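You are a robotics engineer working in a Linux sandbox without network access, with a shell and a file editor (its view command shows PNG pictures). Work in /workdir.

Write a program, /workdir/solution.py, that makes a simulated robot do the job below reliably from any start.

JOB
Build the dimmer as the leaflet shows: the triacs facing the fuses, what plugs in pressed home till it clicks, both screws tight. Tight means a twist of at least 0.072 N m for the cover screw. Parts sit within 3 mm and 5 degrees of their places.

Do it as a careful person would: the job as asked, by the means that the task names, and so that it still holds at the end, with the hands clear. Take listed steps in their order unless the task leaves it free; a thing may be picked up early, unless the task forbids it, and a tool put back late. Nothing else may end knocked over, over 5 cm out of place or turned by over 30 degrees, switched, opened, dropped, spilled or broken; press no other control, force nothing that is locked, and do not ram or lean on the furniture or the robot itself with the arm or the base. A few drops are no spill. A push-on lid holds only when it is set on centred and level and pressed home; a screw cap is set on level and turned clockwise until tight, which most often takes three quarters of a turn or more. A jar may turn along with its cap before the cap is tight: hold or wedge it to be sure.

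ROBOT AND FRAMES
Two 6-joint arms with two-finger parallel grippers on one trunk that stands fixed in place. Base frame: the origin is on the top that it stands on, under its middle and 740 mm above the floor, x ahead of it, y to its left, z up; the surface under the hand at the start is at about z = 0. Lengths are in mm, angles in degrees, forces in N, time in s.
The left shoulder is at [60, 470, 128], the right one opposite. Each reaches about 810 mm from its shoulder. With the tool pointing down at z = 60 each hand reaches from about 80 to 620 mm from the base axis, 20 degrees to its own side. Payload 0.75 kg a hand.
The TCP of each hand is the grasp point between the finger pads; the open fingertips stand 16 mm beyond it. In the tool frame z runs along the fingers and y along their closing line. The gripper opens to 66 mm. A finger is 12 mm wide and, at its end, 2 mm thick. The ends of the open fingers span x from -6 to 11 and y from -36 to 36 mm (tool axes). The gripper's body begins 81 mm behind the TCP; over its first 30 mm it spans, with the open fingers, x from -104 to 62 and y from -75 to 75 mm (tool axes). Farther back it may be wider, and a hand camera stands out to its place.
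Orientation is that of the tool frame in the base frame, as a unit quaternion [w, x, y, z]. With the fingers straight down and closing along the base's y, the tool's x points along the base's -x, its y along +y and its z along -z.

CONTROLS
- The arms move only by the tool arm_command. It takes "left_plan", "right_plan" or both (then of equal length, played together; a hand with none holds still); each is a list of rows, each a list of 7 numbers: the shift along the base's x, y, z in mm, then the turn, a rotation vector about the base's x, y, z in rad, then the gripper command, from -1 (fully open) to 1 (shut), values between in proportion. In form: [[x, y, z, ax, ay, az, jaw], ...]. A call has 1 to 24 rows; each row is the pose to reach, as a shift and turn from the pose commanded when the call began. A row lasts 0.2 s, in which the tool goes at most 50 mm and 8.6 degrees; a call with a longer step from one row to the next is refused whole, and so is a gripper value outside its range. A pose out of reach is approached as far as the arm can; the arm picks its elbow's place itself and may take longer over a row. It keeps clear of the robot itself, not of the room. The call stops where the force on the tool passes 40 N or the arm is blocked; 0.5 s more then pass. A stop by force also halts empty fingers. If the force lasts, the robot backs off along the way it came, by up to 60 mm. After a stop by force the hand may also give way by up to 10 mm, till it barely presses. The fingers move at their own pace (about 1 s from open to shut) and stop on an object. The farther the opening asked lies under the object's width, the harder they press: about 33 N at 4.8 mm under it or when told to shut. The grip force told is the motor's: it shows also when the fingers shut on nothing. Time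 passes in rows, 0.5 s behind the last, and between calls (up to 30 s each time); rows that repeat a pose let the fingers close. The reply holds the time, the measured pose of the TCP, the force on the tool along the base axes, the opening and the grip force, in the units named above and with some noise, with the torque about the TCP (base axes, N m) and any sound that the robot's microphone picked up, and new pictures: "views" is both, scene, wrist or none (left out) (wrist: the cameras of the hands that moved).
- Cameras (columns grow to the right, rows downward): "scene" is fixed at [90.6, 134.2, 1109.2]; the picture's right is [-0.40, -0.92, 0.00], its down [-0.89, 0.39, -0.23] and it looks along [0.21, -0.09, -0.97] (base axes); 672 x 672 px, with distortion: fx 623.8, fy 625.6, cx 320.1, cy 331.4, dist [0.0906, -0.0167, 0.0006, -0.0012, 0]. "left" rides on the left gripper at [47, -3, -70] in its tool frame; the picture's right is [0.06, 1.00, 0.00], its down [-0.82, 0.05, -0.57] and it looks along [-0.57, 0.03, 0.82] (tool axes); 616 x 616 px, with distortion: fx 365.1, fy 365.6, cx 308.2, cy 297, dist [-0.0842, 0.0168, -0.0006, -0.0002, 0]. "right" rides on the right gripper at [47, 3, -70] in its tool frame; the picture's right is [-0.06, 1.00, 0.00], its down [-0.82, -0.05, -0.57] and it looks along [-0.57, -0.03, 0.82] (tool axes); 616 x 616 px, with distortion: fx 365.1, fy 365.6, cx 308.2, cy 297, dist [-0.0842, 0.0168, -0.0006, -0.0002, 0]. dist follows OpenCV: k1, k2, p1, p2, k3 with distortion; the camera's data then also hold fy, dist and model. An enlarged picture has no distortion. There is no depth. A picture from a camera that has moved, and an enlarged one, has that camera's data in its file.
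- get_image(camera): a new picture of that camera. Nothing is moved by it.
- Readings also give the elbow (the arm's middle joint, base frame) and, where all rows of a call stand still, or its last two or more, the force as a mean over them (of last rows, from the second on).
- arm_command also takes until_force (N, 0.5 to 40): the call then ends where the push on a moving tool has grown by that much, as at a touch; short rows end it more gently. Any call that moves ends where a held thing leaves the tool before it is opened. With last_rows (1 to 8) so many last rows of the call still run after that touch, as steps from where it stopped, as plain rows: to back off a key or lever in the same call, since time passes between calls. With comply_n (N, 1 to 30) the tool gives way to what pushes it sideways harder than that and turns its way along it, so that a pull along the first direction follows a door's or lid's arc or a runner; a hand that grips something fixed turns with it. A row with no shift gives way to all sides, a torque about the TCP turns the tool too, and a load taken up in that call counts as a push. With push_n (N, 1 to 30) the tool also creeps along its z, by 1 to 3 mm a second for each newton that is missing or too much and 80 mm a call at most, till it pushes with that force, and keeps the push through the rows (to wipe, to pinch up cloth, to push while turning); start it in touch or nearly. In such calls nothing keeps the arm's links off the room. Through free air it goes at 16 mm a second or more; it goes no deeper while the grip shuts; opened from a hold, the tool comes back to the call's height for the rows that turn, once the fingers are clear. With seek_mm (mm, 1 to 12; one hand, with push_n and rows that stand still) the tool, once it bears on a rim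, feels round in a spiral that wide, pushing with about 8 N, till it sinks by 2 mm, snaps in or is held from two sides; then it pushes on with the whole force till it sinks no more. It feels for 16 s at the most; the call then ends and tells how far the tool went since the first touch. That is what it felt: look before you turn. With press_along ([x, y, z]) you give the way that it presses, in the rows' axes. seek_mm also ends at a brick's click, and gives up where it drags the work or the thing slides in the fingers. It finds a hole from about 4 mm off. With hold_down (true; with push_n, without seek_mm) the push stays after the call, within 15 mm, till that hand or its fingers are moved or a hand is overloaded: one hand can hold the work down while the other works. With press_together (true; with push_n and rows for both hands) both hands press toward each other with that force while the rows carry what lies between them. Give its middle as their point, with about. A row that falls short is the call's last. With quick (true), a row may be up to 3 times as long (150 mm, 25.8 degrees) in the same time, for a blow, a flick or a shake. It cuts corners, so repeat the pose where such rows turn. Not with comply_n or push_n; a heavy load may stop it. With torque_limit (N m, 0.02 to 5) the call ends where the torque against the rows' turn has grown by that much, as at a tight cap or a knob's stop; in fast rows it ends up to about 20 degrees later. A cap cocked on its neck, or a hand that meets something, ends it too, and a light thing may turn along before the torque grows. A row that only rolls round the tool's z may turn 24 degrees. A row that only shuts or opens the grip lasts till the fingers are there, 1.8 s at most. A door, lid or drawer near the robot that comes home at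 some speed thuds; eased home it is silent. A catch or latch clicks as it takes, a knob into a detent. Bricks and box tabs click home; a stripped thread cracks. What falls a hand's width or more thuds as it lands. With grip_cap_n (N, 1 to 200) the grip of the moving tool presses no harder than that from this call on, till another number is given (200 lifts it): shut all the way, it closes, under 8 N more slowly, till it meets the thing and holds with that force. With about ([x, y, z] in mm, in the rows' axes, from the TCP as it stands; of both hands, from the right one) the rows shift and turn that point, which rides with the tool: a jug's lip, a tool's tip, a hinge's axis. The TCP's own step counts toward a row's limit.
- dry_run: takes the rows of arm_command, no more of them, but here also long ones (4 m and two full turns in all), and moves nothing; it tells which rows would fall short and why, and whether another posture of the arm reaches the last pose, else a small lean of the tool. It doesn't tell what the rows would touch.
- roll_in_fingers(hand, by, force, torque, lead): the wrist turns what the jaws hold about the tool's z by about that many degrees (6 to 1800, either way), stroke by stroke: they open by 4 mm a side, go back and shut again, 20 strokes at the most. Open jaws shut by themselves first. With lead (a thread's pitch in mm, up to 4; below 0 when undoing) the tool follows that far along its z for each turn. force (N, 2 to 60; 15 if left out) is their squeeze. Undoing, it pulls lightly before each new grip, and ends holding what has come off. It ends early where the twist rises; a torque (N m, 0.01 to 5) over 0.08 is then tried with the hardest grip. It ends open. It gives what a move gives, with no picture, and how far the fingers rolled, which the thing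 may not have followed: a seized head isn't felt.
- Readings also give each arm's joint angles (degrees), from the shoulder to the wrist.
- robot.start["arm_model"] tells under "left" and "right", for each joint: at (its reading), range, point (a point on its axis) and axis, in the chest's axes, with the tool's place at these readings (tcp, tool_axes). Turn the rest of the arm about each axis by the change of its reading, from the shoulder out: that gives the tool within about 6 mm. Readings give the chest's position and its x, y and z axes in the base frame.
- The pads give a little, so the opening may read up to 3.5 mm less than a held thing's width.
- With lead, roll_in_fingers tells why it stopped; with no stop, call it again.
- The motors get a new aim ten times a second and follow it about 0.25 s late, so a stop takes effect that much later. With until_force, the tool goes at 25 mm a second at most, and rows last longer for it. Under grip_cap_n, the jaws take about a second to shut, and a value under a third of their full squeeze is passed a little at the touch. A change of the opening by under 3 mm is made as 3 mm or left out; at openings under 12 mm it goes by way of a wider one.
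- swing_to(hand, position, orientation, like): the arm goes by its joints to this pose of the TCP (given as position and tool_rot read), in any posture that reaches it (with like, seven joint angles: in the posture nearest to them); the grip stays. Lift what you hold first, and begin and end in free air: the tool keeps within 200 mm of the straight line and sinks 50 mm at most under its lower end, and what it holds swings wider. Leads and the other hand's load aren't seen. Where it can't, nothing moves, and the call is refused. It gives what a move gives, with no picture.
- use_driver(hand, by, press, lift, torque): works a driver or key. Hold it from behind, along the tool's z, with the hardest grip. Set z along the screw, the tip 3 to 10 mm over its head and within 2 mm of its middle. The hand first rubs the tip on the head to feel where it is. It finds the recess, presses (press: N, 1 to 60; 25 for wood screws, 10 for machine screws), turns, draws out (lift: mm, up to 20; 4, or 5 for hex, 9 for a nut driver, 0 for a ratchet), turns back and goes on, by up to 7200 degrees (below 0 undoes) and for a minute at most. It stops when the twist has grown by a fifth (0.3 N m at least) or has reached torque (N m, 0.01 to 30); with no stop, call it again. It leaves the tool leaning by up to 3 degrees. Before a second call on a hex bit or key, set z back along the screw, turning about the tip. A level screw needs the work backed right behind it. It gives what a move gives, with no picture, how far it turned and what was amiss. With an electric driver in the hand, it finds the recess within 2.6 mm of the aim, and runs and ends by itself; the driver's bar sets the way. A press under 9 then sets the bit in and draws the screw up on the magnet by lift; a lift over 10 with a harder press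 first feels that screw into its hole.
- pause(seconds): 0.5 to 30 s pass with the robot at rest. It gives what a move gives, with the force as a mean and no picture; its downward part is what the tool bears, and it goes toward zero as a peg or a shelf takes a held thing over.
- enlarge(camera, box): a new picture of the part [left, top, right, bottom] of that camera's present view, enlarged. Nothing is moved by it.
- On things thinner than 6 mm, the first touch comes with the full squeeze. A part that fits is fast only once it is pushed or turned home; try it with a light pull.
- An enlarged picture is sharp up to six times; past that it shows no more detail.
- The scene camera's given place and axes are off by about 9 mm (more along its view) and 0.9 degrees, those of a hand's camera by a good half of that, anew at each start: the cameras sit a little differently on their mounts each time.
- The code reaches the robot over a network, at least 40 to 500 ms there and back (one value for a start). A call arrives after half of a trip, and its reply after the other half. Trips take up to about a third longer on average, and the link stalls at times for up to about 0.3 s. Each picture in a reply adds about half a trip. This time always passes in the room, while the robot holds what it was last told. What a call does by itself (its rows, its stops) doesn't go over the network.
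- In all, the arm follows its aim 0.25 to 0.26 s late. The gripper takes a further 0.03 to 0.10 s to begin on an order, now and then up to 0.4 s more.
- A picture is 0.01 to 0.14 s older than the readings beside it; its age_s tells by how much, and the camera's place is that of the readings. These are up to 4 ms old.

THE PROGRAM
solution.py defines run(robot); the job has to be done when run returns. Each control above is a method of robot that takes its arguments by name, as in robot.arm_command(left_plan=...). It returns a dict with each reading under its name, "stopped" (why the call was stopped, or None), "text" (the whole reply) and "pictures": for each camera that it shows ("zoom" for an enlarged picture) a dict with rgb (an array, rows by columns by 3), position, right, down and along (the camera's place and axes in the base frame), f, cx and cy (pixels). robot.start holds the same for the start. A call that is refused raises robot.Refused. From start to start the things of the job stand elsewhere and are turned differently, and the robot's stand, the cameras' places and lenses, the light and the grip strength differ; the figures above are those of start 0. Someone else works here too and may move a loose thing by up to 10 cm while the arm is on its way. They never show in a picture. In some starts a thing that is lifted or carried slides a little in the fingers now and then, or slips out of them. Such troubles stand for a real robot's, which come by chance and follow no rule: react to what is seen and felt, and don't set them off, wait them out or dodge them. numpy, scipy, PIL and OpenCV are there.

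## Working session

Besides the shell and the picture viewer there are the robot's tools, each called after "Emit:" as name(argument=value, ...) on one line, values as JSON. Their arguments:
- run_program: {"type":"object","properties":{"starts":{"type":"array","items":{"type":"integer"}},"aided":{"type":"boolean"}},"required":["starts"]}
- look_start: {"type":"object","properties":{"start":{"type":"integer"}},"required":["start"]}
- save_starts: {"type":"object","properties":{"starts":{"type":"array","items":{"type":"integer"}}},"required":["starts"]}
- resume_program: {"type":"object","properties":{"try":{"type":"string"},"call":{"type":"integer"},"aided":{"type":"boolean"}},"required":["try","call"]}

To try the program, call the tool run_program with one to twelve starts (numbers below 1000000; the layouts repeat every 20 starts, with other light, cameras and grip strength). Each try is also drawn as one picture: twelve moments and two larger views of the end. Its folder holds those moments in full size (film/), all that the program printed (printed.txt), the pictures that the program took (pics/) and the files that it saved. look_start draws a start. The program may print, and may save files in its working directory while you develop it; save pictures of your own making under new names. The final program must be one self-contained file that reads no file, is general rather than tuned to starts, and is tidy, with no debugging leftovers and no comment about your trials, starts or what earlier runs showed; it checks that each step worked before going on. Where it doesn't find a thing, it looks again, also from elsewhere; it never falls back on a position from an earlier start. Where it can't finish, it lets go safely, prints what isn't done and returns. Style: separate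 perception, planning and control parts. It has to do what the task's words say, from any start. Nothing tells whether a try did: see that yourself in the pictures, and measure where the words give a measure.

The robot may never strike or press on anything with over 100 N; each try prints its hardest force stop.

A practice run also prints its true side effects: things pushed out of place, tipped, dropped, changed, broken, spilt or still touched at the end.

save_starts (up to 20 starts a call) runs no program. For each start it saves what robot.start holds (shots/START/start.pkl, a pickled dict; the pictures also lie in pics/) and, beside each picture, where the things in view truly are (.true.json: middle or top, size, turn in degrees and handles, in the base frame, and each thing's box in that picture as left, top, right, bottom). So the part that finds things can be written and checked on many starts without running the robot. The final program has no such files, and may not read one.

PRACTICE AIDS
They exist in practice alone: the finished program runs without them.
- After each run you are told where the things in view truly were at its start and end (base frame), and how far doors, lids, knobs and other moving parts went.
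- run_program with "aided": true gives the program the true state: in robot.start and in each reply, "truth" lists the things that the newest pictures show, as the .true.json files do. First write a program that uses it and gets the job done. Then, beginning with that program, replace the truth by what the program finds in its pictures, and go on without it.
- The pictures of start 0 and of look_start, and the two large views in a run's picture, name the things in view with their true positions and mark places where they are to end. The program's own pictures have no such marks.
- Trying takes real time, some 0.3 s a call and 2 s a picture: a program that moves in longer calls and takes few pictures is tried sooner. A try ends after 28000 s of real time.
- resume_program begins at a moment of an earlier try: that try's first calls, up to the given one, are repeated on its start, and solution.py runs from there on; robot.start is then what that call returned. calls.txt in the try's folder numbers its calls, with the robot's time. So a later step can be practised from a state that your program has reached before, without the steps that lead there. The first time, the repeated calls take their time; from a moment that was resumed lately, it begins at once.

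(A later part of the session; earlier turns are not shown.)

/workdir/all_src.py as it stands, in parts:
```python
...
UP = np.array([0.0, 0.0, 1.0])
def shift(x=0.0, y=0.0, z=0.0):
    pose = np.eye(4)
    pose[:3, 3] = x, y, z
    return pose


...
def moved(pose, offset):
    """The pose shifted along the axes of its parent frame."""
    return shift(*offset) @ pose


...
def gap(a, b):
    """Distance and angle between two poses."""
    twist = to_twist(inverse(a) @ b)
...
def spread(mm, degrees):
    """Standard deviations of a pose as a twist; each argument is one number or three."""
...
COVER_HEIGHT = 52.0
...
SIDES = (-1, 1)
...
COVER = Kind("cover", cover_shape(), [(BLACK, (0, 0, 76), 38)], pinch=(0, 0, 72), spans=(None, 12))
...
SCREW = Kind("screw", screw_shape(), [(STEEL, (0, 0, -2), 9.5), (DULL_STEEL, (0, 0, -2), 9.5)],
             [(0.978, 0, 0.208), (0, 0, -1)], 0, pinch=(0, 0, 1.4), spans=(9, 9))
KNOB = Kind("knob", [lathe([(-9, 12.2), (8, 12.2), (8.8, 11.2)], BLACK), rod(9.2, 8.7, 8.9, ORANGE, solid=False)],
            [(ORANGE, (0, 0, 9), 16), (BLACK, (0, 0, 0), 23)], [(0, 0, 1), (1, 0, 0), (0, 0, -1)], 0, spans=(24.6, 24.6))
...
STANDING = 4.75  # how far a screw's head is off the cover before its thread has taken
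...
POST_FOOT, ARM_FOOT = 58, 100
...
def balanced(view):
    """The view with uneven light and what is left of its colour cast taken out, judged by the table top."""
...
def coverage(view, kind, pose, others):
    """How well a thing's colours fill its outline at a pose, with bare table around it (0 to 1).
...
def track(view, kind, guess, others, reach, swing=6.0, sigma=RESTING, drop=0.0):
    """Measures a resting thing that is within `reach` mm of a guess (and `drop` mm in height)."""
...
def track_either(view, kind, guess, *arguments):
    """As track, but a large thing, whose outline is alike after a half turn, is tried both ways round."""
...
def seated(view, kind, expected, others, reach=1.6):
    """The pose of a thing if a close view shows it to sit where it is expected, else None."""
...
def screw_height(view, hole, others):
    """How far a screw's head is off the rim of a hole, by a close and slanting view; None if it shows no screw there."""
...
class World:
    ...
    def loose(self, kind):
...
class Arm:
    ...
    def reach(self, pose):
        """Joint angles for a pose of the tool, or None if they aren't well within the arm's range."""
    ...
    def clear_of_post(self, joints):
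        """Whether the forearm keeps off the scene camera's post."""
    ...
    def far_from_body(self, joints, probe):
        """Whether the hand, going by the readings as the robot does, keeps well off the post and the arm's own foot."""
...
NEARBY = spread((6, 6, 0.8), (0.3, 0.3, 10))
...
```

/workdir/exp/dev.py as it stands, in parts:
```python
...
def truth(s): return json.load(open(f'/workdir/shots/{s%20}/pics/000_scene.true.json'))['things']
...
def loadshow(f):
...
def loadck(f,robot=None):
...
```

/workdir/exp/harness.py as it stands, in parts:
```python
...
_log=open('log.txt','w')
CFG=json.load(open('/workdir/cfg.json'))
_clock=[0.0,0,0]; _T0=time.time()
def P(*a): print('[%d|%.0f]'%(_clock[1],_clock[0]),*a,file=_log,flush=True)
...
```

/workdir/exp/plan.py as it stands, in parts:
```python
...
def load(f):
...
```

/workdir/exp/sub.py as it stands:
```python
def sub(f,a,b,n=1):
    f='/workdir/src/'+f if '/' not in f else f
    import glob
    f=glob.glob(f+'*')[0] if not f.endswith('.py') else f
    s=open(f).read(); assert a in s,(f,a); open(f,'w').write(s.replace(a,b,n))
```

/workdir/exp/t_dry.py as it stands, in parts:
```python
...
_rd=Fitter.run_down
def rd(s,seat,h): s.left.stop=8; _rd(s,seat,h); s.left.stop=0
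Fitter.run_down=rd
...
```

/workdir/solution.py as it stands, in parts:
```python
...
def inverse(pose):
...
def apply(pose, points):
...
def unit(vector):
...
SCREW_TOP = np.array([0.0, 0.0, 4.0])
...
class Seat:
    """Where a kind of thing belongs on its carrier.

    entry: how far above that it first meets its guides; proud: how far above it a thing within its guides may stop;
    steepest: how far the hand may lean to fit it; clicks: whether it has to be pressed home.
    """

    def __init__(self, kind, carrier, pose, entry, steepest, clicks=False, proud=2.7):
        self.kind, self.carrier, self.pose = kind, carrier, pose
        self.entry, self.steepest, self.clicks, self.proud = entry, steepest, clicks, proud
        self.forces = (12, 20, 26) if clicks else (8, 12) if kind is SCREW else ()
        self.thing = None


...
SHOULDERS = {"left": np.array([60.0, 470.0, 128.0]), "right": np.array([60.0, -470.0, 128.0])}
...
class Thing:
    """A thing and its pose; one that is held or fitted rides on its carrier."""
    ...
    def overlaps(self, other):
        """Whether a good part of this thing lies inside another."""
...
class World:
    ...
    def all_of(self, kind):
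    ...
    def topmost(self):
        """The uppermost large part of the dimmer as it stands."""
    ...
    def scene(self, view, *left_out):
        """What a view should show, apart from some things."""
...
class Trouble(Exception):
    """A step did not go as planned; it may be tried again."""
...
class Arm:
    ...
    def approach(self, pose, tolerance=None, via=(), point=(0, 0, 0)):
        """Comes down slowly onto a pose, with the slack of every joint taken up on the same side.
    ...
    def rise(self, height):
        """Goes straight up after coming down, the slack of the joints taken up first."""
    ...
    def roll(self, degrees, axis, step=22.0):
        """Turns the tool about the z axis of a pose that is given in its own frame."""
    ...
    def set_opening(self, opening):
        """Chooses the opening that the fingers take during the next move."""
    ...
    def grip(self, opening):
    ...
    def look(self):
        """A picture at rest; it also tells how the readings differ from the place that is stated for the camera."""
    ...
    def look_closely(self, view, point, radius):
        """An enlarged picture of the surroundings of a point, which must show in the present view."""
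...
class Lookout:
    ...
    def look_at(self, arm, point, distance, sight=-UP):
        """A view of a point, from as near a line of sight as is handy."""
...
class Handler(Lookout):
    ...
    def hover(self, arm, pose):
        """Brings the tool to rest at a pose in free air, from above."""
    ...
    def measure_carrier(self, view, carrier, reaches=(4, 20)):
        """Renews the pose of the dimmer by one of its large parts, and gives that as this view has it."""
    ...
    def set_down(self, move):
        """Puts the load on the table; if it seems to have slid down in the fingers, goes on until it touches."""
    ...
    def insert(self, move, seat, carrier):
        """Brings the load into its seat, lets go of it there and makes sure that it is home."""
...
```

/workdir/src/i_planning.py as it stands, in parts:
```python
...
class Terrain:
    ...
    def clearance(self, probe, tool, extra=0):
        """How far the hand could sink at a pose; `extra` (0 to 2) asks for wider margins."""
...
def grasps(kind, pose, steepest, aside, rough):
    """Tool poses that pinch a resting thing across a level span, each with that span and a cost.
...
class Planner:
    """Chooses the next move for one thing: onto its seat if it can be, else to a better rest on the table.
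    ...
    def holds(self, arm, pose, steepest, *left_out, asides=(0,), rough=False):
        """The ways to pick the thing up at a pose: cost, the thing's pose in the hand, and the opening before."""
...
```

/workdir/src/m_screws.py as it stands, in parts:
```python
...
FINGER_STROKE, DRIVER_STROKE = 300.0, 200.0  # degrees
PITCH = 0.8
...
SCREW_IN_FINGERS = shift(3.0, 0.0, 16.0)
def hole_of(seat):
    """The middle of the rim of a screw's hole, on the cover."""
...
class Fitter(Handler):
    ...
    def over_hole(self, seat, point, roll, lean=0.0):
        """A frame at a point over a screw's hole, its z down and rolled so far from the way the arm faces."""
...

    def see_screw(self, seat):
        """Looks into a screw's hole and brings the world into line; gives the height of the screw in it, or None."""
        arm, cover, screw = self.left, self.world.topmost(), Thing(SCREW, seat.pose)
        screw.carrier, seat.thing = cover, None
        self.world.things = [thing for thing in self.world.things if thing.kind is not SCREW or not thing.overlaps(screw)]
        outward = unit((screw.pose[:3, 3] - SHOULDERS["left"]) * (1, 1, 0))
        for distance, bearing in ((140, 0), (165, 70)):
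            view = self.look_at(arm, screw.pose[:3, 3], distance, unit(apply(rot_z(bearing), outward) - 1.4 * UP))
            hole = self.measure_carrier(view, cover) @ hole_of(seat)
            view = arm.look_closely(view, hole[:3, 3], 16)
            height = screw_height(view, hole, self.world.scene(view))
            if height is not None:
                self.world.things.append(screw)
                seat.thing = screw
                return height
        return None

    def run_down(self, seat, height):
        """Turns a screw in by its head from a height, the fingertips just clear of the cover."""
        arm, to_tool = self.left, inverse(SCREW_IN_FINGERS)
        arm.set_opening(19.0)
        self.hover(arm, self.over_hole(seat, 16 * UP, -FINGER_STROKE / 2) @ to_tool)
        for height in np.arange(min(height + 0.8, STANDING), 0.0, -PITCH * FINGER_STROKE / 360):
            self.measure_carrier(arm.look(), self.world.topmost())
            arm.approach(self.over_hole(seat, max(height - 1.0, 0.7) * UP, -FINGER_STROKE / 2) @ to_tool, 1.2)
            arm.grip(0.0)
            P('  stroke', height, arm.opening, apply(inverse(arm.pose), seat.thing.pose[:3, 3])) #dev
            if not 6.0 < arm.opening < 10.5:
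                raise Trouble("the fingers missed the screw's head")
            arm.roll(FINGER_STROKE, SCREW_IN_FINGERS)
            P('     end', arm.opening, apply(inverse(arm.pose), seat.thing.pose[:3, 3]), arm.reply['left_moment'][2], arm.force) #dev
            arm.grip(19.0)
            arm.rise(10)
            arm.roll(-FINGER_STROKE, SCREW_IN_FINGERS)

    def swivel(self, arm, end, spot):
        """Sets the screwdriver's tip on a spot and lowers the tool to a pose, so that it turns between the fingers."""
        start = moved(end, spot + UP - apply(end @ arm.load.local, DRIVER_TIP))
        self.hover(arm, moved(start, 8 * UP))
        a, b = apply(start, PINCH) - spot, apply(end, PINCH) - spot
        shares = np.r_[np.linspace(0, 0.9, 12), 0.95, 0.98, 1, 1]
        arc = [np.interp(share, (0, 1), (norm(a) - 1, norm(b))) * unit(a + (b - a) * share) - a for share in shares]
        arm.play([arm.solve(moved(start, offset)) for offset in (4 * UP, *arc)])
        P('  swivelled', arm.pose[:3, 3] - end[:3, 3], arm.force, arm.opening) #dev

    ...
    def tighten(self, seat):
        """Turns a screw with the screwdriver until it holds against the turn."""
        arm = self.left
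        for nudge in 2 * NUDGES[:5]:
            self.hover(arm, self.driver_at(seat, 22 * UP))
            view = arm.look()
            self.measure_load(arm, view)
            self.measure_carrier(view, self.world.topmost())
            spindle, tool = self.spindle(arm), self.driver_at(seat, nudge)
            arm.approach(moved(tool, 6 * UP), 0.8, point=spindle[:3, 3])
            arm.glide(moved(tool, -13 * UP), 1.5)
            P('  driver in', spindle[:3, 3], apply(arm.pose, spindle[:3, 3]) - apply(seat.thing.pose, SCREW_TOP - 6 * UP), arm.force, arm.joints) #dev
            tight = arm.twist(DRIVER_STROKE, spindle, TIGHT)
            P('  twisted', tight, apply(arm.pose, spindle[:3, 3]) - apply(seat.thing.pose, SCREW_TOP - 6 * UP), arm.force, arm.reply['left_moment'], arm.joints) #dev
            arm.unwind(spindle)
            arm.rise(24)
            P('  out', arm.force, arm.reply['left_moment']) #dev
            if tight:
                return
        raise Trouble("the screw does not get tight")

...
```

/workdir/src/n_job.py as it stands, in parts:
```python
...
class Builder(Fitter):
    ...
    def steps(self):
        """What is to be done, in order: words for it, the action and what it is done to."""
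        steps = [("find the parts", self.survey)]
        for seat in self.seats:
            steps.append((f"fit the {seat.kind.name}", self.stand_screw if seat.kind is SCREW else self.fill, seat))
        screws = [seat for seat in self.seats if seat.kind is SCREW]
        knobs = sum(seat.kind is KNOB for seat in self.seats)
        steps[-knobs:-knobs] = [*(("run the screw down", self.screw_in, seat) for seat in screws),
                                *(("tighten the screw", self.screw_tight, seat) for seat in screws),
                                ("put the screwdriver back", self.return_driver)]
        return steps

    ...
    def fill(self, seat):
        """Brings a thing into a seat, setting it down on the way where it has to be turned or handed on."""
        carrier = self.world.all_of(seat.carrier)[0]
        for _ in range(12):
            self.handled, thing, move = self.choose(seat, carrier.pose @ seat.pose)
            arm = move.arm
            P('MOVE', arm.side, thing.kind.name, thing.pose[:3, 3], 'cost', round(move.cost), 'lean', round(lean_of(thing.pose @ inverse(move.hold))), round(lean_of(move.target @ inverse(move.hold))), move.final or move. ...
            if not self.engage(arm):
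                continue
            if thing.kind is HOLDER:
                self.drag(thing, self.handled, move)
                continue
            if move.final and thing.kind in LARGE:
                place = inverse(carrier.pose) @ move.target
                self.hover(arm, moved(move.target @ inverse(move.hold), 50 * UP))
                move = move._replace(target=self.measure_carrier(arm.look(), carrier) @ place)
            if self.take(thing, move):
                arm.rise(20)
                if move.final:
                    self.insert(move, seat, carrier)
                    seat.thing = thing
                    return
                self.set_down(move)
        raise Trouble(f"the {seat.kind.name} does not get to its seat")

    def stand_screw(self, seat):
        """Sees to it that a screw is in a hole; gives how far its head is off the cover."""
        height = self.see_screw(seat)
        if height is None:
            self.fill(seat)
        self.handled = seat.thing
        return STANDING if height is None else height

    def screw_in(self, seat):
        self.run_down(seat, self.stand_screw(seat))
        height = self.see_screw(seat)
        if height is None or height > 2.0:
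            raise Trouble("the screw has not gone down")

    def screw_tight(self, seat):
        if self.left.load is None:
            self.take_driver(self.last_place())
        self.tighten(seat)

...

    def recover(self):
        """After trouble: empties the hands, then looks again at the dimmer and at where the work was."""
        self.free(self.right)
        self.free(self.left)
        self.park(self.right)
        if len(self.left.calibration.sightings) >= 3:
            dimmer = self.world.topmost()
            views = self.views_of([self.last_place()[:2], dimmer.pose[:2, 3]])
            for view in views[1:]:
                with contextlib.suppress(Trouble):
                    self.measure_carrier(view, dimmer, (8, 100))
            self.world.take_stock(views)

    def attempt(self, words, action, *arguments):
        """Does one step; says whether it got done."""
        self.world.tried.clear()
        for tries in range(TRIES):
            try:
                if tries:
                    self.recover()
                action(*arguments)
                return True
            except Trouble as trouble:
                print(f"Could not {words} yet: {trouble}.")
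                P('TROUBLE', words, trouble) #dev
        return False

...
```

```bash
cd /workdir; for r in 057_start124 057_start132; do ./lg $r "app |cand|dry_run|carrier|twist |unwind|    end|lowered" | grep -v "^\[[0-7]\?[0-9]|" | cut -c1-150 | head -70; tail -2 runs/$r/log.txt; done
```

```text
[82|182] measure screw 0.54 67 0.63 [0. 0. -2.23] [1.24 -0.88 -0.]
[85|189] at grasp [-0.51 -1.33 0.37 0.12 -0.26 -0.22] [0.1 -0.3 1.9]
[86|190] gripped 7.8 9 32.7
[92|205] held screw 0.83 95 [-0.36 -0.07 2.17 0.12 0.03 -0.57] 7.8
[97|214] MOVE left screw [180. 140. 4.63] cost 16 lean 50 28 True
[101|224] measure screw 0.71 125 0.78 [0. -0.04 1.73] [0.3 0.7 -1.45]
[105|234] at grasp [-0.06 0. -0.59 -0.16 0.12 0.04] [-1.3 -0.8 3.1]
[106|235] gripped 7.8 9 33.3
[111|245] cross 0.88 4.0
[111|245] held screw 0.96 138 [-0.18 0.01 0.99 1.13 -2.92 0.63] 7.8
[115|252] pressed 8 [-0.11 0. -0.21] [-2.66 0.47 11.65]
[116|254] pressed 12 [-0.12 0.11 -0.32] [4.1 -3.06 16.46]
[121|260] seated 0.82 [0.23 -0.09 -0.55] 0.2
[121|260] CHECKPOINT 121
[121|260] STEP 15 fit the screw real 269 cpu 28
[124|265] seated 0.21 [-2.73 3.66 -0.26] 0.9
[127|269] seated 0.14 [-3.83 -2.38 0.06] 0.1
[127|269] MOVE left screw [497.23 319.73 4.63] cost 2 lean 0 0 [500. 380. 4.63]
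[130|276] measure screw 0.95 19 0.0 [-0. -0. -0.91] [15.33 9.76 -0.]
[130|276] MOVE left screw [512.57 329.49 4.63] cost 2 lean 0 0 [500. 380. 4.63]
[134|288] measure screw 0.13 16 0.51 [-0. -0. -11.34] [-13.34 -10.03 -0.]
[134|288] TROUBLE 15 fit the screw the screw is not where it was
[145|307] seated 0.18 [-3.73 3.82 -0.43] 2.3
[148|310] seated 0.14 [-3.64 -2.25 0.01] 0.2
[148|310] MOVE left screw [496.99 319.61 4.63] cost 2 lean 0 0 [500. 380. 4.63]
[151|318] measure screw 0.38 63 0.66 [0. 0. 3.73] [-0.27 -0.46 -0.08]
[154|325] at grasp [-0.26 -0.22 -0.52 -0.04 0.01 0.02] [1.4 0.1 2.]
[155|326] gripped 7.8 9 33.2
[160|335] held screw 0.87 132 [-0.66 0.05 0.7 0.06 -0.4 0.3] 7.8
[165|346] MOVE left screw [500. 380. 4.63] cost 21 lean 45 33 True
[168|351] measure screw 0.66 116 0.72 [-0.03 0.03 -0.18] [-2.08 1.18 -0.13]
[170|356] at grasp [-0.61 -0.42 -0.95 -0.06 0.02 0.05] [0.9 0. 2.9]
[171|357] gripped 7.8 9 33.0
[176|368] cross 0.95 0.5
[176|368] held screw 0.99 172 [0.13 0.04 -0.66 0.18 -0.4 0.12] 7.8
[183|383] pressed 8 [0.12 0.1 -0.08] [-4.19 3.26 12.05]
[184|385] pressed 12 [0.02 0.1 -0.18] [1.63 -1.17 15.98]
[189|391] seated 0.78 [-0.36 0.38 -0.64] 0.3
[189|391] CHECKPOINT 189
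[189|391] STEP 16 run the screw down real 407 cpu 40
[192|395] seated 0.31 [0.39 0.01 0.22] 1.3
[195|399] seated 0.63 [1.8 1.39 0.26] 0.6
[195|399] height [-1.37 1.78 6.62] [-0.24 -0.09 9.08] [-0.34 0.57 -0.75]
[200|411] stroke 4.75 7.8 [4.62 0.42 12.72]
[207|426] stroke 4.083333333333333 7.8 [4.03 0.47 12.78]
[214|441] stroke 3.416666666666666 7.8 [4.18 0.22 12.45]
[221|456] stroke 2.749999999999999 7.8 [3.72 0.61 11.16]
[228|471] stroke 2.083333333333332 7.8 [3.18 0.55 11.48]
[235|485] stroke 1.4166666666666652 7.8 [3.05 0.15 11.29]
[242|500] stroke 0.7499999999999982 7.8 [2.24 0.49 11.24]
[249|515] stroke 0.08333333333333126 7.8 [3.23 0.48 11.26]
[252|521] Traceback (most recent call last):
 File "solution.py", line 2615, in run
 try: begin(robot)[0].build()
 ~~~~~~~~~~~~~~~~~~~~~^^
 File "solution.py", line 2546, in build
 while steps and self.attempt(*steps[0]):
 ~~~~~~~~~~~~^^^^^^^^^^^
 File "solution.py", line 2610, in attempt
 P('STEP',words,'real %.0f cpu %.0f'%(time.time()-_T0,time.process_time())); r=_attempt(self,words,*a)
 ~~~~~~~~^^^^^^^^^^^^^^^
 File "solution.py", line 2537, in attempt
 action(*arguments)
 ~~~~~~^^^^^^^^^^^^
 File "solution.py", line 2480, in screw_in
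 self.run_down(seat, self.stand_screw(seat))
 ~~~~~~~~~~~~~^^^^^^^^^^^^^^^^^^^^^^^^^^^^^^
 File "solution.py", line 2313, in run_down
 arm.roll(-FINGER_STROKE, SCREW_IN_FINGERS)
 ~~~~~~~~^^^^^^^^^^^^^^^^^^^^^^^^^^^^^^^^^^

[252|521] END rss 222 cpu 43 real 540
[82|184] seated 0.26 [-4. -3.22 -0.2] 1.2
[82|184] MOVE left screw [287.78 388.43 4.63] cost 16 lean 50 28 True
[86|194] measure screw 0.57 108 0.77 [-0.05 0.02 1.68] [0.41 0.83 -0.38]
[89|201] at grasp [0.66 -0.47 -0.01 0.14 -0.03 0.16] [1.2 0.5 2.9]
[90|203] gripped 7.8 9 28.5
[95|212] cross 0.96 1.5
[95|212] held screw 0.96 159 [-0.41 0.22 1.4 -0.65 -0.93 -0.35] 7.8
[102|228] pressed 8 [-1.88 0.51 -3.43] [1.81 -1.99 2.22]
[103|230] pressed 12 [-1.87 0.5 -3.62] [-0.87 -0.96 9.43]
[108|236] seated 0.8 [-0.31 -0.28 -0.64] 0.1
[108|236] CHECKPOINT 108
[108|236] STEP 15 fit the screw real 231 cpu 24
[111|240] seated 0.22 [-3.2 2.28 -0.16] 0.5
[115|248] seated 0.15 [-3.93 -2.76 -0.02] 0.3
[115|248] MOVE left screw [483.8 133.12 4.63] cost 12 lean 0 0 [480. 380. 4.63]
[118|255] measure screw 0.43 69 0.73 [0.01 0.03 4.5] [-1.2 -0.25 -0.1]
[121|262] at grasp [2.42 1.89 1.97 -0.37 1.01 0.29] [-6.4 5.2 1.6]
[122|263] gripped 7.8 9 28.5
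[127|274] held screw 0.67 99 [-1.22 0.46 1.26 0.15 0.15 0.74] 7.8
[132|282] MOVE left screw [480. 380. 4.63] cost 30 lean 45 33 True
[135|288] measure screw 0.52 101 0.81 [-0.02 0.04 -3.89] [2.39 3.44 -0.26]
[138|295] at grasp [-0.23 -1.14 0.07 -0.13 -0.36 -0.22] [-1.8 -0.4 1.1]
[139|296] gripped 7.8 9 27.6
[144|306] cross 0.97 0.9
[144|306] held screw 0.95 157 [-1.05 0.22 3.75 0.53 -0.46 0.34] 7.8
[151|322] pressed 8 [-0.22 -0.3 -0.25] [-3.71 3.9 13.28]
[152|324] pressed 12 [-0.22 -0.3 -0.24] [-3.41 2.77 16.03]
[156|328] cross 0.95 0.9
[156|328] held screw 0.92 159 [0.02 -0.01 -0.08 0.1 0.83 0.08] 7.8
[163|343] pressed 8 [-0.5 0.46 -2.5] [1.98 -2.22 7.56]
[164|345] pressed 12 [-0.59 0.46 -2.6] [0.4 -1.37 12.01]
[169|351] seated 0.82 [-0.52 -0.27 -0.74] 0.4
[169|351] CHECKPOINT 169
[169|351] STEP 16 run the screw down real 364 cpu 29
[172|355] seated 0.63 [0.84 -0.75 0.45] 0.4
[172|355] height [0.75 0.8 6.83] [0.32 -0.12 8.31] [0.24 0.51 -0.82]
[178|372] stroke 4.75 7.8 [2.98 -0.12 12.53]
[185|387] stroke 4.083333333333333 7.8 [3.41 0.18 13.52]
[192|402] stroke 3.416666666666666 7.8 [2.69 0.25 12.18]
[199|417] stroke 2.749999999999999 7.8 [2.83 -0.16 10.39]
[206|432] stroke 2.083333333333332 7.8 [3.49 0.28 10.36]
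[213|447] stroke 1.4166666666666652 8.1 [3.15 0.3 10.52]
[220|462] stroke 0.7499999999999982 7.8 [3.36 0.24 10.37]
[227|477] stroke 0.08333333333333126 7.8 [3.54 0.23 10.94]
[234|492] seated 0.5 [-1.58 1.36 -0.27] 0.6
[234|492] height [-1.36 -1.62 6.1] [-0.25 0.1 3.44] [0.33 0.51 -0.79]
[234|492] CHECKPOINT 234
[234|492] STEP 17 run the screw down real 506 cpu 31
[237|496] seated 0.64 [0.35 -0.64 0.47] 0.3
[237|496] height [0.62 0.35 6.85] [0.05 -0.04 7.82] [0.48 0.33 -0.82]
[243|510] stroke 4.616211786806208 8.1 [3.02 -0.13 14.29]
[250|525] stroke 3.949545120139541 7.8 [3.17 -0.06 12.25]
[252|529] Traceback (most recent call last):
 File "solution.py", line 2615, in run
 try: begin(robot)[0].build()
 ~~~~~~~~~~~~~~~~~~~~~^^
 File "solution.py", line 2546, in build
 while steps and self.attempt(*steps[0]):
 ~~~~~~~~~~~~^^^^^^^^^^^
 File "solution.py", line 2610, in attempt
 P('STEP',words,'real %.0f cpu %.0f'%(time.time()-_T0,time.process_time())); r=_attempt(self,words,*a)
 ~~~~~~~~^^^^^^^^^^^^^^^
 File "solution.py", line 2537, in attempt
 action(*arguments)
 ~~~~~~^^^^^^^^^^^^
 File "solution.py", line 2480, in screw_in
 self.run_down(seat, self.stand_screw(seat))
 ~~~~~~~~~~~~~^^^^^^^^^^^^^^^^^^^^^^^^^^^^^^
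 File "solution.py", line 2312, in run_down
 arm.rise(10)

[252|529] END rss 222 cpu 32 real 540
```

```bash
cd /workdir && ./py exp/mshow.py 400 4 c "057_start124/0130*measure" "057_start124/0134*measure" "057_start124/0192*seated" "057_start124/0195*seated" 2>&1 | tail -2; cat exp/mshow.py | head -12 | cut -c1-200; sed -n '/^def search_edges/,/^def /p' src/e_fitting.py; sed -n '/^class Outline/,/^def /p' src/e_fitting.py
```

```text
4
# ./py exp/mshow.py size cols [c] run/pattern ...
from dev import *
size,cols=int(sys.argv[1]),int(sys.argv[2]); pats=sys.argv[3:]; crop='c' in pats; raw='r' in pats; ims=[]
for p in pats:
    if '/' not in p: continue
    run,p=p.split('/')
    for f in sorted(glob.glob(sorted(glob.glob(f'/workdir/runs/*start{run}' if '_' not in run else f'/workdir/runs/{run}'))[-1]+f'/show/*{p}*.pkl')):
        v,k,pose,oth=loadshow(f)
        if crop: v=v.around(pose[:3,3],k.radius+10,20)
        im=overlay(v,[] if raw else [(k.solids,pose)],oth,size/v.size.max()); im=cv2.copyMakeBorder(im,0,max(0,size-im.shape[0]),0,max(0,size-im.shape[1]),0)[:size,:size].copy()
        cv2.putText(im,run+' '+os.path.basename(f)[:-4],(4,16),0,0.5,(0,255,255),1); ims.append(im)
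tile(ims,'/tmp/a.png',cols,size); print(len(ims))
def search_edges(view, solids, pose, trials, width, others=()):
    """The best of some trial poses near a pose, judged by the edges that show at that pose."""
    outline = Outline(view, solids, pose, others, limit=300)
    if len(outline.points) < 8:
        return pose, 0.0
    trials = np.array(trials)
    scores = np.concatenate([outline.scores(view, part, width)
                             for part in np.array_split(trials, 1 + len(trials) // 1500)])
    return trials[scores.argmax()], float(scores.max())


def slides(pose, axes, reach, step):
class Outline:
    """Points on the visible edges of a shape, each with the colour step that is expected across it."""

    def __init__(self, view, solids, pose, others=(), spacing=4.0, limit=900, faintest=0.2):
        edges, eye = solids.edges, apply(inverse(pose), view.pose[:3, 3])
        sight = eye - (edges[:, :3] + edges[:, 3:6]) / 2
        front_a, front_b = (edges[:, 6:9] * sight).sum(1) > 0, (edges[:, 9:12] * sight).sum(1) > 0
        edges = edges[(front_a != front_b) | (front_a & (edges[:, 12] > 0))]
        ends = view.project(apply(pose, edges[:, :6].reshape(-1, 2, 3)))
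        lengths = np.minimum(np.linalg.norm(ends[:, 1] - ends[:, 0], axis=1), 1500.0)
        totals = np.r_[0.0, np.cumsum(lengths)]
        marks = np.arange(spacing / 2, totals[-1], max(spacing, totals[-1] / (4 * limit)))
        which = np.searchsorted(totals, marks, side="right") - 1
        share = ((marks - totals[which]) / lengths[which])[:, None]
        self.edges, self.ways = which, edges[which, 3:6] - edges[which, :3]
        self.points = edges[which, :3] + share * self.ways
        self.ways /= np.linalg.norm(self.ways, axis=1, keepdims=True)
        self.steps, self.shiny = np.zeros_like(self.points), np.zeros(len(self.points), bool)
        self._keep(view.contains(view.project(apply(pose, self.points)), 4))
        if len(self.points):
            self._expect(view, solids, pose, others, faintest)
        if len(self.points) > limit:
            self._keep(np.linspace(0, len(self.points) - 1, limit).astype(int))

    def _keep(self, which):
        self.points, self.edges, self.ways = self.points[which], self.edges[which], self.ways[which]
        self.steps, self.shiny = self.steps[which], self.shiny[which]

    def _expect(self, view, solids, pose, others, faintest):
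        pixels, normals = self.seen(view, pose)
        rays = view.rays(np.vstack([pixels - 0.7 * normals, pixels + 0.7 * normals]))
        depth, colour, shiny, owner = cast(view.pose[:3, 3], rays, [(solids, pose), *others])
        depth, colour, owner = depth.reshape(2, -1), tone(colour).reshape(2, -1, 3), owner.reshape(2, -1)
        distance = np.linalg.norm(apply(pose, self.points) - view.pose[:3, 3], axis=1)
        slack = 0.6 + 3.0 * distance / view.focal[0]
        open_to, own = depth > distance - slack, (owner == 0) & (np.abs(depth - distance) < slack + 2.5)
        visible = own.any(0) & open_to.any(0) & (open_to | own).all(0)
        self.steps, shiny = colour[1] - colour[0], shiny.reshape(2, -1)
        self.shiny, size = shiny.any(0), np.linalg.norm(self.steps, axis=1)
        self._keep(visible & ((shiny[0] != shiny[1]) | (size >= faintest)))

    def seen(self, view, pose):
        """Pixel positions of the points and the edges' normals in the picture."""
        pixels = view.project(apply(pose, self.points))
        along = view.project(apply(pose, self.points + 0.1 * self.ways)) - pixels
        along /= np.linalg.norm(along, axis=1, keepdims=True) + 1e-12
        return pixels, along[:, ::-1] * (-1, 1)

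    def agreement(self, changes):
        """How far measured colour changes (points along the last axis but one) go the expected way."""
        size = np.linalg.norm(self.steps, axis=1) + 1e-9
        along, power = (changes * (self.steps / size[:, None])).sum(-1), (changes ** 2).sum(-1)
        across = np.sqrt(np.maximum(power - along ** 2, 0.0))
        warming = (changes @ WARMTH) * np.clip(8 * (self.steps @ WARMTH), -2.0, 2.0)
        return np.where(self.shiny, 0.4 * np.sqrt(power) + warming, (along - 0.5 * across) / np.clip(size, 0.4, 1.0))

    def scores(self, view, poses, width):
        """Rates trial poses by the colour steps found within `width` pixels of the edges."""
        _, normals = self.seen(view, poses[len(poses) // 2])
        pixels = view.project(np.einsum("kij,nj->kni", poses[:, :3, :3], self.points) + poses[:, None, :3, 3])
        image = view.tones(max(0.7, round(0.6 * width, 1)))
        changes = sample(image, pixels + width * normals) - sample(image, pixels - width * normals)
        return np.clip(self.agreement(changes), 0.0, 0.6).mean(1) / 0.6

    def match(self, view, pose, reach):
        """For each point, the offset along its normal to the likeliest edge, and whether there is one."""
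        pixels, normals = self.seen(view, pose)
        offsets = np.arange(-reach - 1.5, reach + 1.51, 0.5)
        image, tangents = view.smoothed(0.7), normals[:, ::-1] * (1, -1)
        line = pixels + offsets[:, None, None] * normals
        profile = sum(sample(image, line + t * tangents) for t in (-1.2, 0.0, 1.2)) / 3
        strength = self.agreement((profile[4:] - profile[:-4]) / (0.5 * (profile.min(0) + profile.max(0)) + 18.0))
        offsets, middle = offsets[3:-3], strength[1:-1]
        peaks = (middle >= strength[:-2]) & (middle > strength[2:]) & (middle > 0.09)
        merit = np.where(peaks, np.minimum(middle, 0.7) * np.exp(-0.5 * (offsets[:, None] / (0.7 * reach)) ** 2), 0.0)
        best, column = merit.argmax(0), np.arange(len(pixels))
        before, at, after = strength[best, column], middle[best, column], strength[best + 2, column]
        fraction = np.clip(0.5 * (after - before) / np.maximum(2 * at - before - after, 1e-6), -0.5, 0.5)
        return pixels, normals, offsets[best] + 0.5 * fraction, merit.max(0) > 0


class Fit:
    """A measured pose: `quality` is the share of edge points found, `information` its inverse covariance."""

    def __init__(self, pose, quality=0.0, count=0, information=None):
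        self.pose, self.quality, self.count, self.information = pose, quality, count, information


def fit_edges(view, solids, pose, sigma, others=(), reach=6.0, basis=None):
```

View /tmp/a.png

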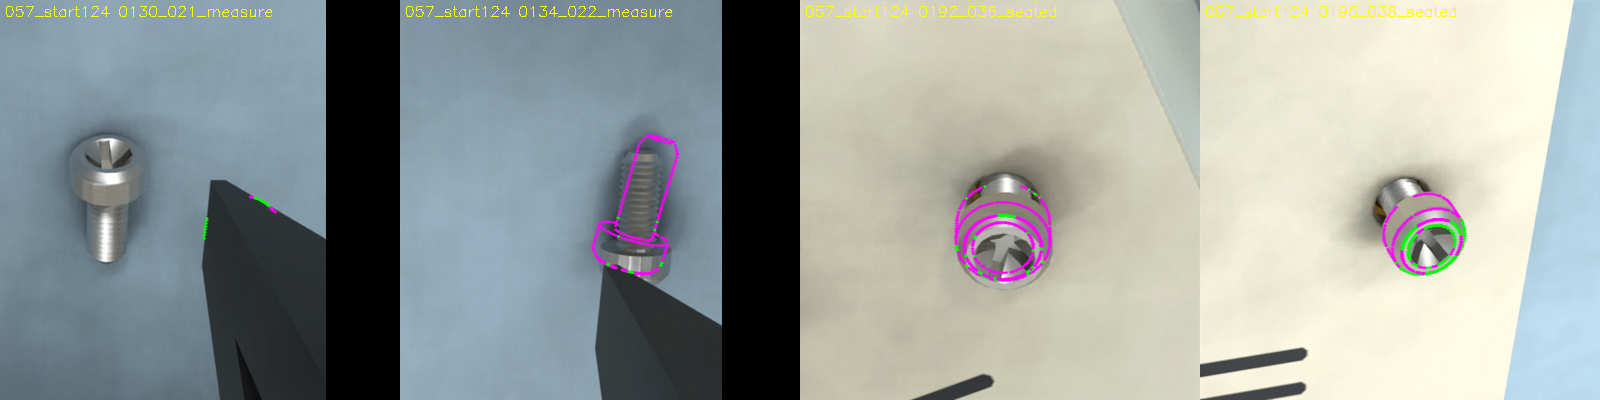

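```bash
cd /workdir && cat > /tmp/e6.py <<'EOF'
from sub import sub
sub('f_', '''def seated(view, kind, expected, others, reach=1.6):
    """The pose of a thing if a close view shows it to sit where it is expected, else None."""
    fit = track(view, kind, expected, others, reach, 0.0, spread((2, 2, 1), 2))
''', '''def seated(view, kind, expected, others, heights=(0.0,)):
    """The pose of a thing if a close view shows it to sit where it is expected, or at some height over that; else None."""
    fit, expected = max(((track(view, kind, guess, others, 1.6, 0.0, spread((2, 2, 1), 2)), guess)
                         for guess in (moved(expected, height * UP) for height in heights)), key=lambda pair: pair[0].count)
''')
sub('f_', "gap(fit.pose, expected)[0] < reach + 1.9 and level", "gap(fit.pose, expected)[0] < 3.5 and level")
sub('f_', "seated(view, SCREW, moved(hole, STANDING / 2 * UP), others, 3.0)", "seated(view, SCREW, hole, others, np.linspace(0, STANDING, 5))")
sub('f_', '''def screw_axis(''', '''def track_near(view, kind, guess, others):
    """Measures a resting thing in a close view; gives the fit and how well the thing's colours bear it out."""
    nearby, colours = spread((6, 6, 0.8), (0.3, 0.3, 10)), balanced(view)
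    if kind is SCREW:
        fits = [track(view, kind, guess, others, reach, 10.0, nearby) for reach in (2.5, 5.0, 10.0)]
        return max(((fit, coverage(colours, kind, fit.pose, others)) for fit in fits), key=lambda pair: pair[0].count * pair[1])
    fit = track_either(view, kind, guess, others, 10.0, 6.0, nearby)
    if fit.quality < 0.6:
        wider = track_either(view, kind, guess, others, 22.0, 16.0, nearby)
        fit = wider if wider.quality > fit.quality + 0.08 else fit
    return fit, coverage(colours, kind, fit.pose, others)


def screw_axis(''')
sub('l_', '''        fit = track_either(view, thing.kind, thing.pose, others, 10.0, 6.0, NEARBY)
        if fit.quality < 0.6 and thing.kind is not SCREW:
            wider = track_either(view, thing.kind, thing.pose, others, 22.0, 16.0, NEARBY)
            fit = wider if wider.quality > fit.quality + 0.08 else fit
''', '''        fit, covered = track_near(view, thing.kind, thing.pose, others)
''')
sub('l_', '''        covered = coverage(balanced(view), thing.kind, fit.pose, others)
''', '')
sub('l_', "if fit.quality < least or fit.quality + covered < 0.9:", "if fit.quality < least or fit.quality + covered < 0.9 or covered < 0.35 * (thing.kind is SCREW):")
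sub('l_', '''NEARBY = spread((6, 6, 0.8), (0.3, 0.3, 10))
''', '')
EOF
./py /tmp/e6.py; ./build; grep -n NEARBY src/*.py; grep -n "def loadshow" -A8 exp/dev.py | cut -c1-250; cat > exp/t_h.py <<'EOF'
from dev import *
import dev,time
dev.P=lambda *a:None
for f in sorted(glob.glob('/workdir/runs/057*/show/*seated.pkl'))+sorted(glob.glob('/workdir/runs/056_start134/show/*seated.pkl'))[:5]:
    v,k,pose,oth=loadshow(f)
    if k is not SCREW: continue
    cov=[p for s,p in oth if s is COVER.solids][0]
    hole=min((cov@shift(s*80,0,COVER_HEIGHT) for s in SIDES),key=lambda h:gap(h,pose)[0]); t=time.time()
    fits=[track(v,SCREW,moved(hole,h*UP),oth,1.6,0.0,spread((2,2,1),2)) for h in np.linspace(0,STANDING,5)]
    print(f[14:],[(round(x.quality,2),x.count) for x in fits],screw_height(v,hole,oth),'%.1fs'%(time.time()-t))
EOF
timeout 100 ./py exp/t_h.py 2>&1 | sed 's/np.float64//g; s/np.int64//g' | cut -c1-190
```

```text
52:def loadshow(f):
53-    d=pickle.load(open(f,'rb')); v=unpack(d['view']); return v,KINDS[d['kind']],d['pose'],[(KINDS[k].solids,p) for k,p in d['others']]+v.fingers
54-def loadck(f,robot=None):
55-    class U(pickle.Unpickler):
56-        def persistent_load(s,p): return KINDS[p[1]] if p[0]=='kind' else robot if p[0]=='robot' else globals()[p[1]]
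57-    B=U(open(glob.glob('/workdir/runs/'+f)[0],'rb')).load(); new=leaflet()
58-    for a,b in zip(new,B.seats): a.thing=b.thing
59-    for a in (B.left,B.right): a.__dict__.setdefault('lead',np.zeros(6)); a.__dict__.setdefault('command',a.__dict__.get('aim')); a.__dict__.setdefault('gains',np.ones(3)); a.__dict__.setdefault('barred',[]); a.__dict__.setdefault('at_limit',False
60-    B.seats=new; return B
057_start124/show/0075_007_seated.pkl [((0.31), 54), ((0.26), 48), ((0.1), 19), ((0.1), 18), ((0.11), 19)] None 0.2s
057_start124/show/0078_009_seated.pkl [((0.28), 48), ((0.13), 24), ((0.07), 13), ((0.09), 16), ((0.1), 17)] None 0.2s
057_start124/show/0121_016_seated.pkl [((0.73), 122), ((0.83), 137), ((0.85), 140), ((0.84), 138), ((0.82), 139)] 3.0008413186083853 0.2s
057_start124/show/0124_018_seated.pkl [((0.25), 46), ((0.12), 23), ((0.13), 25), ((0.13), 23), ((0.09), 17)] None 0.2s
057_start124/show/0127_020_seated.pkl [((0.15), 27), ((0.11), 20), ((0.1), 18), ((0.07), 13), ((0.1), 18)] None 0.2s
057_start124/show/0145_025_seated.pkl [((0.27), 46), ((0.12), 22), ((0.14), 25), ((0.11), 20), ((0.07), 13)] None 0.2s
057_start124/show/0148_027_seated.pkl [((0.13), 24), ((0.09), 17), ((0.12), 21), ((0.1), 18), ((0.09), 16)] None 0.2s
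057_start124/show/0189_034_seated.pkl [((0.79), 146), ((0.79), 145), ((0.78), 142), ((0.78), 144), ((0.79), 145)] 3.852589054678738 0.2s
057_start124/show/0192_036_seated.pkl [((0.35), 65), ((0.28), 53), ((0.3), 54), ((0.25), 45), ((0.29), 51)] None 0.2s
057_start124/show/0195_038_seated.pkl [((0.18), 32), ((0.32), 57), ((0.63), 112), ((0.65), 112), ((0.65), 111)] 4.75 0.2s
057_start132/show/0079_007_seated.pkl [((0.28), 48), ((0.13), 24), ((0.13), 24), ((0.14), 26), ((0.11), 19)] None 0.2s
057_start132/show/0082_009_seated.pkl [((0.3), 51), ((0.15), 27), ((0.12), 21), ((0.12), 21), ((0.1), 17)] None 0.2s
057_start132/show/0108_014_seated.pkl [((0.78), 138), ((0.8), 141), ((0.81), 142), ((0.81), 143), ((0.79), 139)] 4.676011932334241 0.2s
057_start132/show/0111_016_seated.pkl [((0.24), 45), ((0.26), 48), ((0.12), 22), ((0.1), 19), ((0.06), 11)] None 0.2s
057_start132/show/0115_018_seated.pkl [((0.14), 26), ((0.12), 21), ((0.15), 26), ((0.09), 16), ((0.1), 17)] None 0.2s
057_start132/show/0169_027_seated.pkl [((0.81), 154), ((0.81), 154), ((0.81), 154), ((0.81), 152), ((0.81), 152)] 2.9356488592810033 0.2s
057_start132/show/0172_029_seated.pkl [((0.25), 44), ((0.62), 115), ((0.63), 118), ((0.68), 124), ((0.68), 121)] 4.75 0.2s
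057_start132/show/0234_039_seated.pkl [((0.51), 94), ((0.48), 89), ((0.5), 93), ((0.45), 83), ((0.26), 46)] 0.0 0.2s
057_start132/show/0237_041_seated.pkl [((0.33), 62), ((0.61), 113), ((0.64), 119), ((0.66), 120), ((0.65), 117)] 4.004590155065767 0.2s
056_start134/show/0081_007_seated.pkl [((0.31), 53), ((0.13), 24), ((0.11), 20), ((0.12), 22), ((0.1), 18)] None 0.2s
056_start134/show/0084_009_seated.pkl [((0.12), 22), ((0.15), 27), ((0.08), 15), ((0.08), 14), ((0.09), 16)] None 0.2s
056_start134/show/10344_022_seated.pkl [((0.28), 45), ((0.13), 24), ((0.14), 26), ((0.12), 22), ((0.1), 18)] None 0.2s
056_start134/show/10347_024_seated.pkl [((0.13), 24), ((0.1), 18), ((0.09), 17), ((0.09), 15), ((0.09), 16)] None 0.2s
```

```bash
cd /workdir && cat > /tmp/e7.py <<'EOF'
from sub import sub
s=open('src/m_screws.py').read()
a=s.index('    def see_screw('); b=s.index('    def swivel(')
s=s[:a]+'''    def see_screw(self, seat):
        """Looks at a screw's hole, aslant and then from above; gives the height of the screw in it, or None."""
        arm, cover = self.left, self.world.topmost()
        place = apply(cover.pose, seat.pose[:3, 3])
        for distance, slant in ((150, 0.6), (140, 0.0)):
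            view = self.look_at(arm, place, distance, slant * unit((place - SHOULDERS["left"]) * (1, 1, 0)) - UP)
            hole = self.measure_carrier(view, cover) @ hole_of(seat)
            view = arm.look_closely(view, hole[:3, 3], 16)
            height = screw_height(view, hole, self.world.scene(view, *self.world.all_of(SCREW)))
            if height is not None:
                return height
        return None

    def review_screw(self, seat):
        """After trouble: brings the world into line with what is in a screw's hole."""
        height, screw = self.see_screw(seat), Thing(SCREW, seat.pose)
        screw.carrier, seat.thing = self.world.topmost(), None
        self.world.things = [thing for thing in self.world.things if thing.kind is not SCREW or not thing.overlaps(screw)]
        seat.height = STANDING if height is None else max(height, seat.height)
        if height is not None:
            self.world.things.append(screw)
            seat.thing = screw

    def run_down(self, seat):
        """Turns a screw in by its head, the fingertips just clear of the cover."""
        arm, to_tool = self.left, inverse(SCREW_IN_FINGERS)
        arm.set_opening(19.0)
        self.hover(arm, self.over_hole(seat, 16 * UP, -FINGER_STROKE / 2) @ to_tool)
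        while seat.height > 0:
            self.measure_carrier(arm.look(), self.world.topmost())
            arm.approach(self.over_hole(seat, max(seat.height - 1.0, 0.7) * UP, -FINGER_STROKE / 2) @ to_tool, 1.2)
            arm.grip(0.0)
            P('  stroke', round(seat.height, 2), arm.opening, apply(inverse(arm.pose), seat.thing.pose[:3, 3])) #dev
            if not 6.0 < arm.opening < 10.5:
                raise Trouble("the fingers missed the screw's head")
            arm.roll(FINGER_STROKE, SCREW_IN_FINGERS)
            seat.height -= PITCH * FINGER_STROKE / 360
            P('     end', arm.opening, apply(inverse(arm.pose), seat.thing.pose[:3, 3]), arm.reply['left_moment'][2], arm.force) #dev
            arm.grip(19.0)
            arm.rise(10)
            if seat.height > 0:
                arm.roll(-FINGER_STROKE, SCREW_IN_FINGERS)

'''+s[b:]
s=s.replace("apply(seat.thing.pose, SCREW_TOP - 6 * UP)","apply(self.world.topmost().pose @ hole_of(seat), SCREW_TOP)")
open('src/m_screws.py','w').write(s)
sub('c_', '''        self.thing = None
''', '''        self.thing, self.height = None, STANDING
''')
sub('c_', '''clicks: whether it has to be pressed home.
''', '''clicks: whether it has to be pressed home;
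    thing: what is in it; height: for a screw, how far it has still to be turned down.
''')
sub('n_', "self.stand_screw if seat.kind is SCREW else self.fill, seat))", "self.fill, seat))")
s=open('src/n_job.py').read()
a=s.index('    def stand_screw('); b=s.index('    def screw_tight(')
s=s[:a]+'''    def screw_in(self, seat):
        """Runs a screw down, and once more if a look shows that it has not followed the fingers."""
        self.fill(seat)
        self.handled = seat.thing
        self.run_down(seat)
        seat.height = self.see_screw(seat) or 0.0
        if seat.height > 2.5:
            self.run_down(seat)

'''+s[b:]
open('src/n_job.py','w').write(s)
sub('n_', '''        carrier = self.world.all_of(seat.carrier)[0]
        for _ in range(12):
''', '''        carrier = self.world.all_of(seat.carrier)[0]
        for _ in range(12):
            if seat.thing is not None:
                return
''')
sub('n_', '''                    self.insert(move, seat, carrier)
                    seat.thing = thing
                    return
                self.set_down(move)
''', '''                    self.insert(move, seat, carrier)
                    seat.thing = thing
                else:
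                    self.set_down(move)
''')
sub('n_', "    def recover(self):", "    def recover(self, seat=None):")
sub('n_', '''                    self.measure_carrier(view, dimmer, (8, 100))
''', '''                    self.measure_carrier(view, dimmer, (8, 100))
            if seat is not None and seat.kind is SCREW:
                self.review_screw(seat)
''')
sub('n_', "self.recover()", "self.recover(*arguments)")
s=open('exp/harness.py').read().replace("CFG=json.load(open('/workdir/cfg.json'))","CFG=__CFG__").replace("for a,b in zip(new,B.seats): a.thing=b.thing","for a,b in zip(new,B.seats): a.thing=b.thing; a.height=getattr(b,'height',STANDING)")
open('exp/harness.py','w').write(s)
s=open('exp/t_dry.py').read().replace("def rd(s,seat,h): s.left.stop=8; _rd(s,seat,h)","def rd(s,seat): s.left.stop=8; _rd(s,seat)")
open('exp/t_dry.py','w').write(s)
EOF
./py /tmp/e7.py; cat > build <<'EOF'
#!/bin/bash
# ./build [experiment files...]  -> solution.py
cd /workdir; cat src/[a-z]_*.py "$@" | sed "s|__CFG__|$(cat cfg.json)|" > solution.py; python3 -m pyflakes solution.py 2>/dev/null; python3 -c "import ast;ast.parse(open('/workdir/solution.py').read())"
EOF
head -12 exp/dev.py | cut -c1-200; sed -i 's/"minutes",40/"minutes",44/; s/CFG.get(.minutes.,40)/CFG.get("minutes",42)/' exp/harness.py; ./res - 0 ""; grep -n "^CFG" solution.py; (timeout 100 ./py exp/t_dry.py 0 054_start131 > /tmp/dry2.txt 2>&1 &); timeout 100 ./py exp/t_dry.py 0 052_start115 2>&1 | tail; sleep 8; cat /tmp/dry2.txt; grep -h "^\[.*END" runs/054*/log.txt
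```

```text
import sys,json,glob,pickle,os
def _load(names=None):
    src=''.join(open(f).read() for f in sorted(glob.glob('/workdir/src/[a-y]_*.py')))
    exec(compile(src,'/workdir/all_src.py','exec'),globals())
    open('/workdir/all_src.py','w').write(src)
_load()
DEBUG=False
np.set_printoptions(precision=2,suppress=True,linewidth=170)
def loadpic(f):
    d=json.load(open(f.replace('.png','.json'))); d['rgb']=cv2.imread(f)[:,:,::-1].copy(); return d
def overlay(view,items,others=(),scale=1,gain=1.3,match=True):
    im=cv2.resize(np.clip(view.rgb[:,:,::-1]*float(gain),0,255).astype(np.uint8),None,fx=scale,fy=scale,interpolation=cv2.INTER_CUBIC)
2578:CFG={"seats":[]}
052_start115 0 moves 30 rows 4600 299 asked 0 37s
   22 fit the knob TROUBLE there is no way to take the knob [  42.29 -106.42    8.99]
054_start131 0 moves 29 rows 4558 0 asked 79 45s
[788|1901] END rss 269 cpu 108
[888|1787] END rss 271 cpu 148
[442|620] END rss 270 cpu 55
[576|1779] END rss 219 cpu 886
[884|2385] END rss 268 cpu 116
[769|1951] END rss 271 cpu 122
[888|2130] END rss 349 cpu 121
[843|2053] END rss 348 cpu 105
[852|2009] END rss 272 cpu 116
[1869|2556] END rss 356 cpu 184
```

```bash
cd /workdir && cat > exp/t_knob.py <<'EOF'
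from dev import *
import time
B=loadck('054_start131/ck_'+str(min(int(f.split('ck_')[1][:-4]) for f in glob.glob('/workdir/runs/054_start131/ck_*')))+'.pkl')
W=B.world; th=[t for t in W.loose(KNOB) if t.pose[0,3]<60][0]; print(th.pose, [(t.kind.name,t.pose[:2,3].round()) for t in W.things if gap(t.pose,th.pose)[0]<120])
for bold in (0,1):
  pl=Planner(W,(B.left,B.right),th,bold)
  for arm in pl.arms:
    for rough in (0,1):
        h=pl.holds(arm,th.pose,55,rough=rough); print(bold,arm.side,rough,len(h),sorted(round(x[0]) for x in h)[:5],pl.questions)
    n=[0]*5
    for tool,span,c in grasps(KNOB,th.pose,55,0,False):
        j=arm.reach(tool); T=pl.terrain(arm); p=pl.probe(span+7)
        if j is None: continue
        n[0]+=1
        if T.clearance(p,tool)<=0: continue
        n[1]+=1
        if T.clearance(p,tool,2)<=-100: continue
        n[2]+=1
        if not arm.clear_of_post(j): continue
        n[3]+=1; n[4]+=arm.far_from_body(j,p)
    print(n)
print(POST_FOOT)
EOF
timeout 100 ./py exp/t_knob.py; ./py -c "
from dev import *
print([(t['name'],t['centre']) for t in truth(131) if 'knob' in t['name']],[(t['name'],t['centre']) for t in truth(111) if 'knob' in t['name']])" 2>&1 | tail -1
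```

```text
[[   1.      0.     -0.     42.29]
 [  -0.      1.      0.   -106.42]
 [   0.     -0.      1.      8.99]
 [   0.      0.      0.      1.  ]] [('knob', array([  42., -106.]))]
0 left 0 0 [] 0
0 left 1 0 [] 0
[202, 0, 0, 0, 0]
0 right 0 0 [] 0
0 right 1 0 [] 0
[346, 0, 0, 0, 0]
1 left 0 0 [] 150
1 left 1 0 [] 150
[202, 0, 0, 0, 0]
1 right 0 0 [] 150
1 right 1 0 [] 150
[346, 0, 0, 0, 0]
58
[('black knob', [254.0, -95.0, 9.0]), ('black knob', [37.0, -106.0, 9.0])] [('black knob', [254.0, -95.0, 9.0]), ('black knob', [37.0, -106.0, 9.0])]
```

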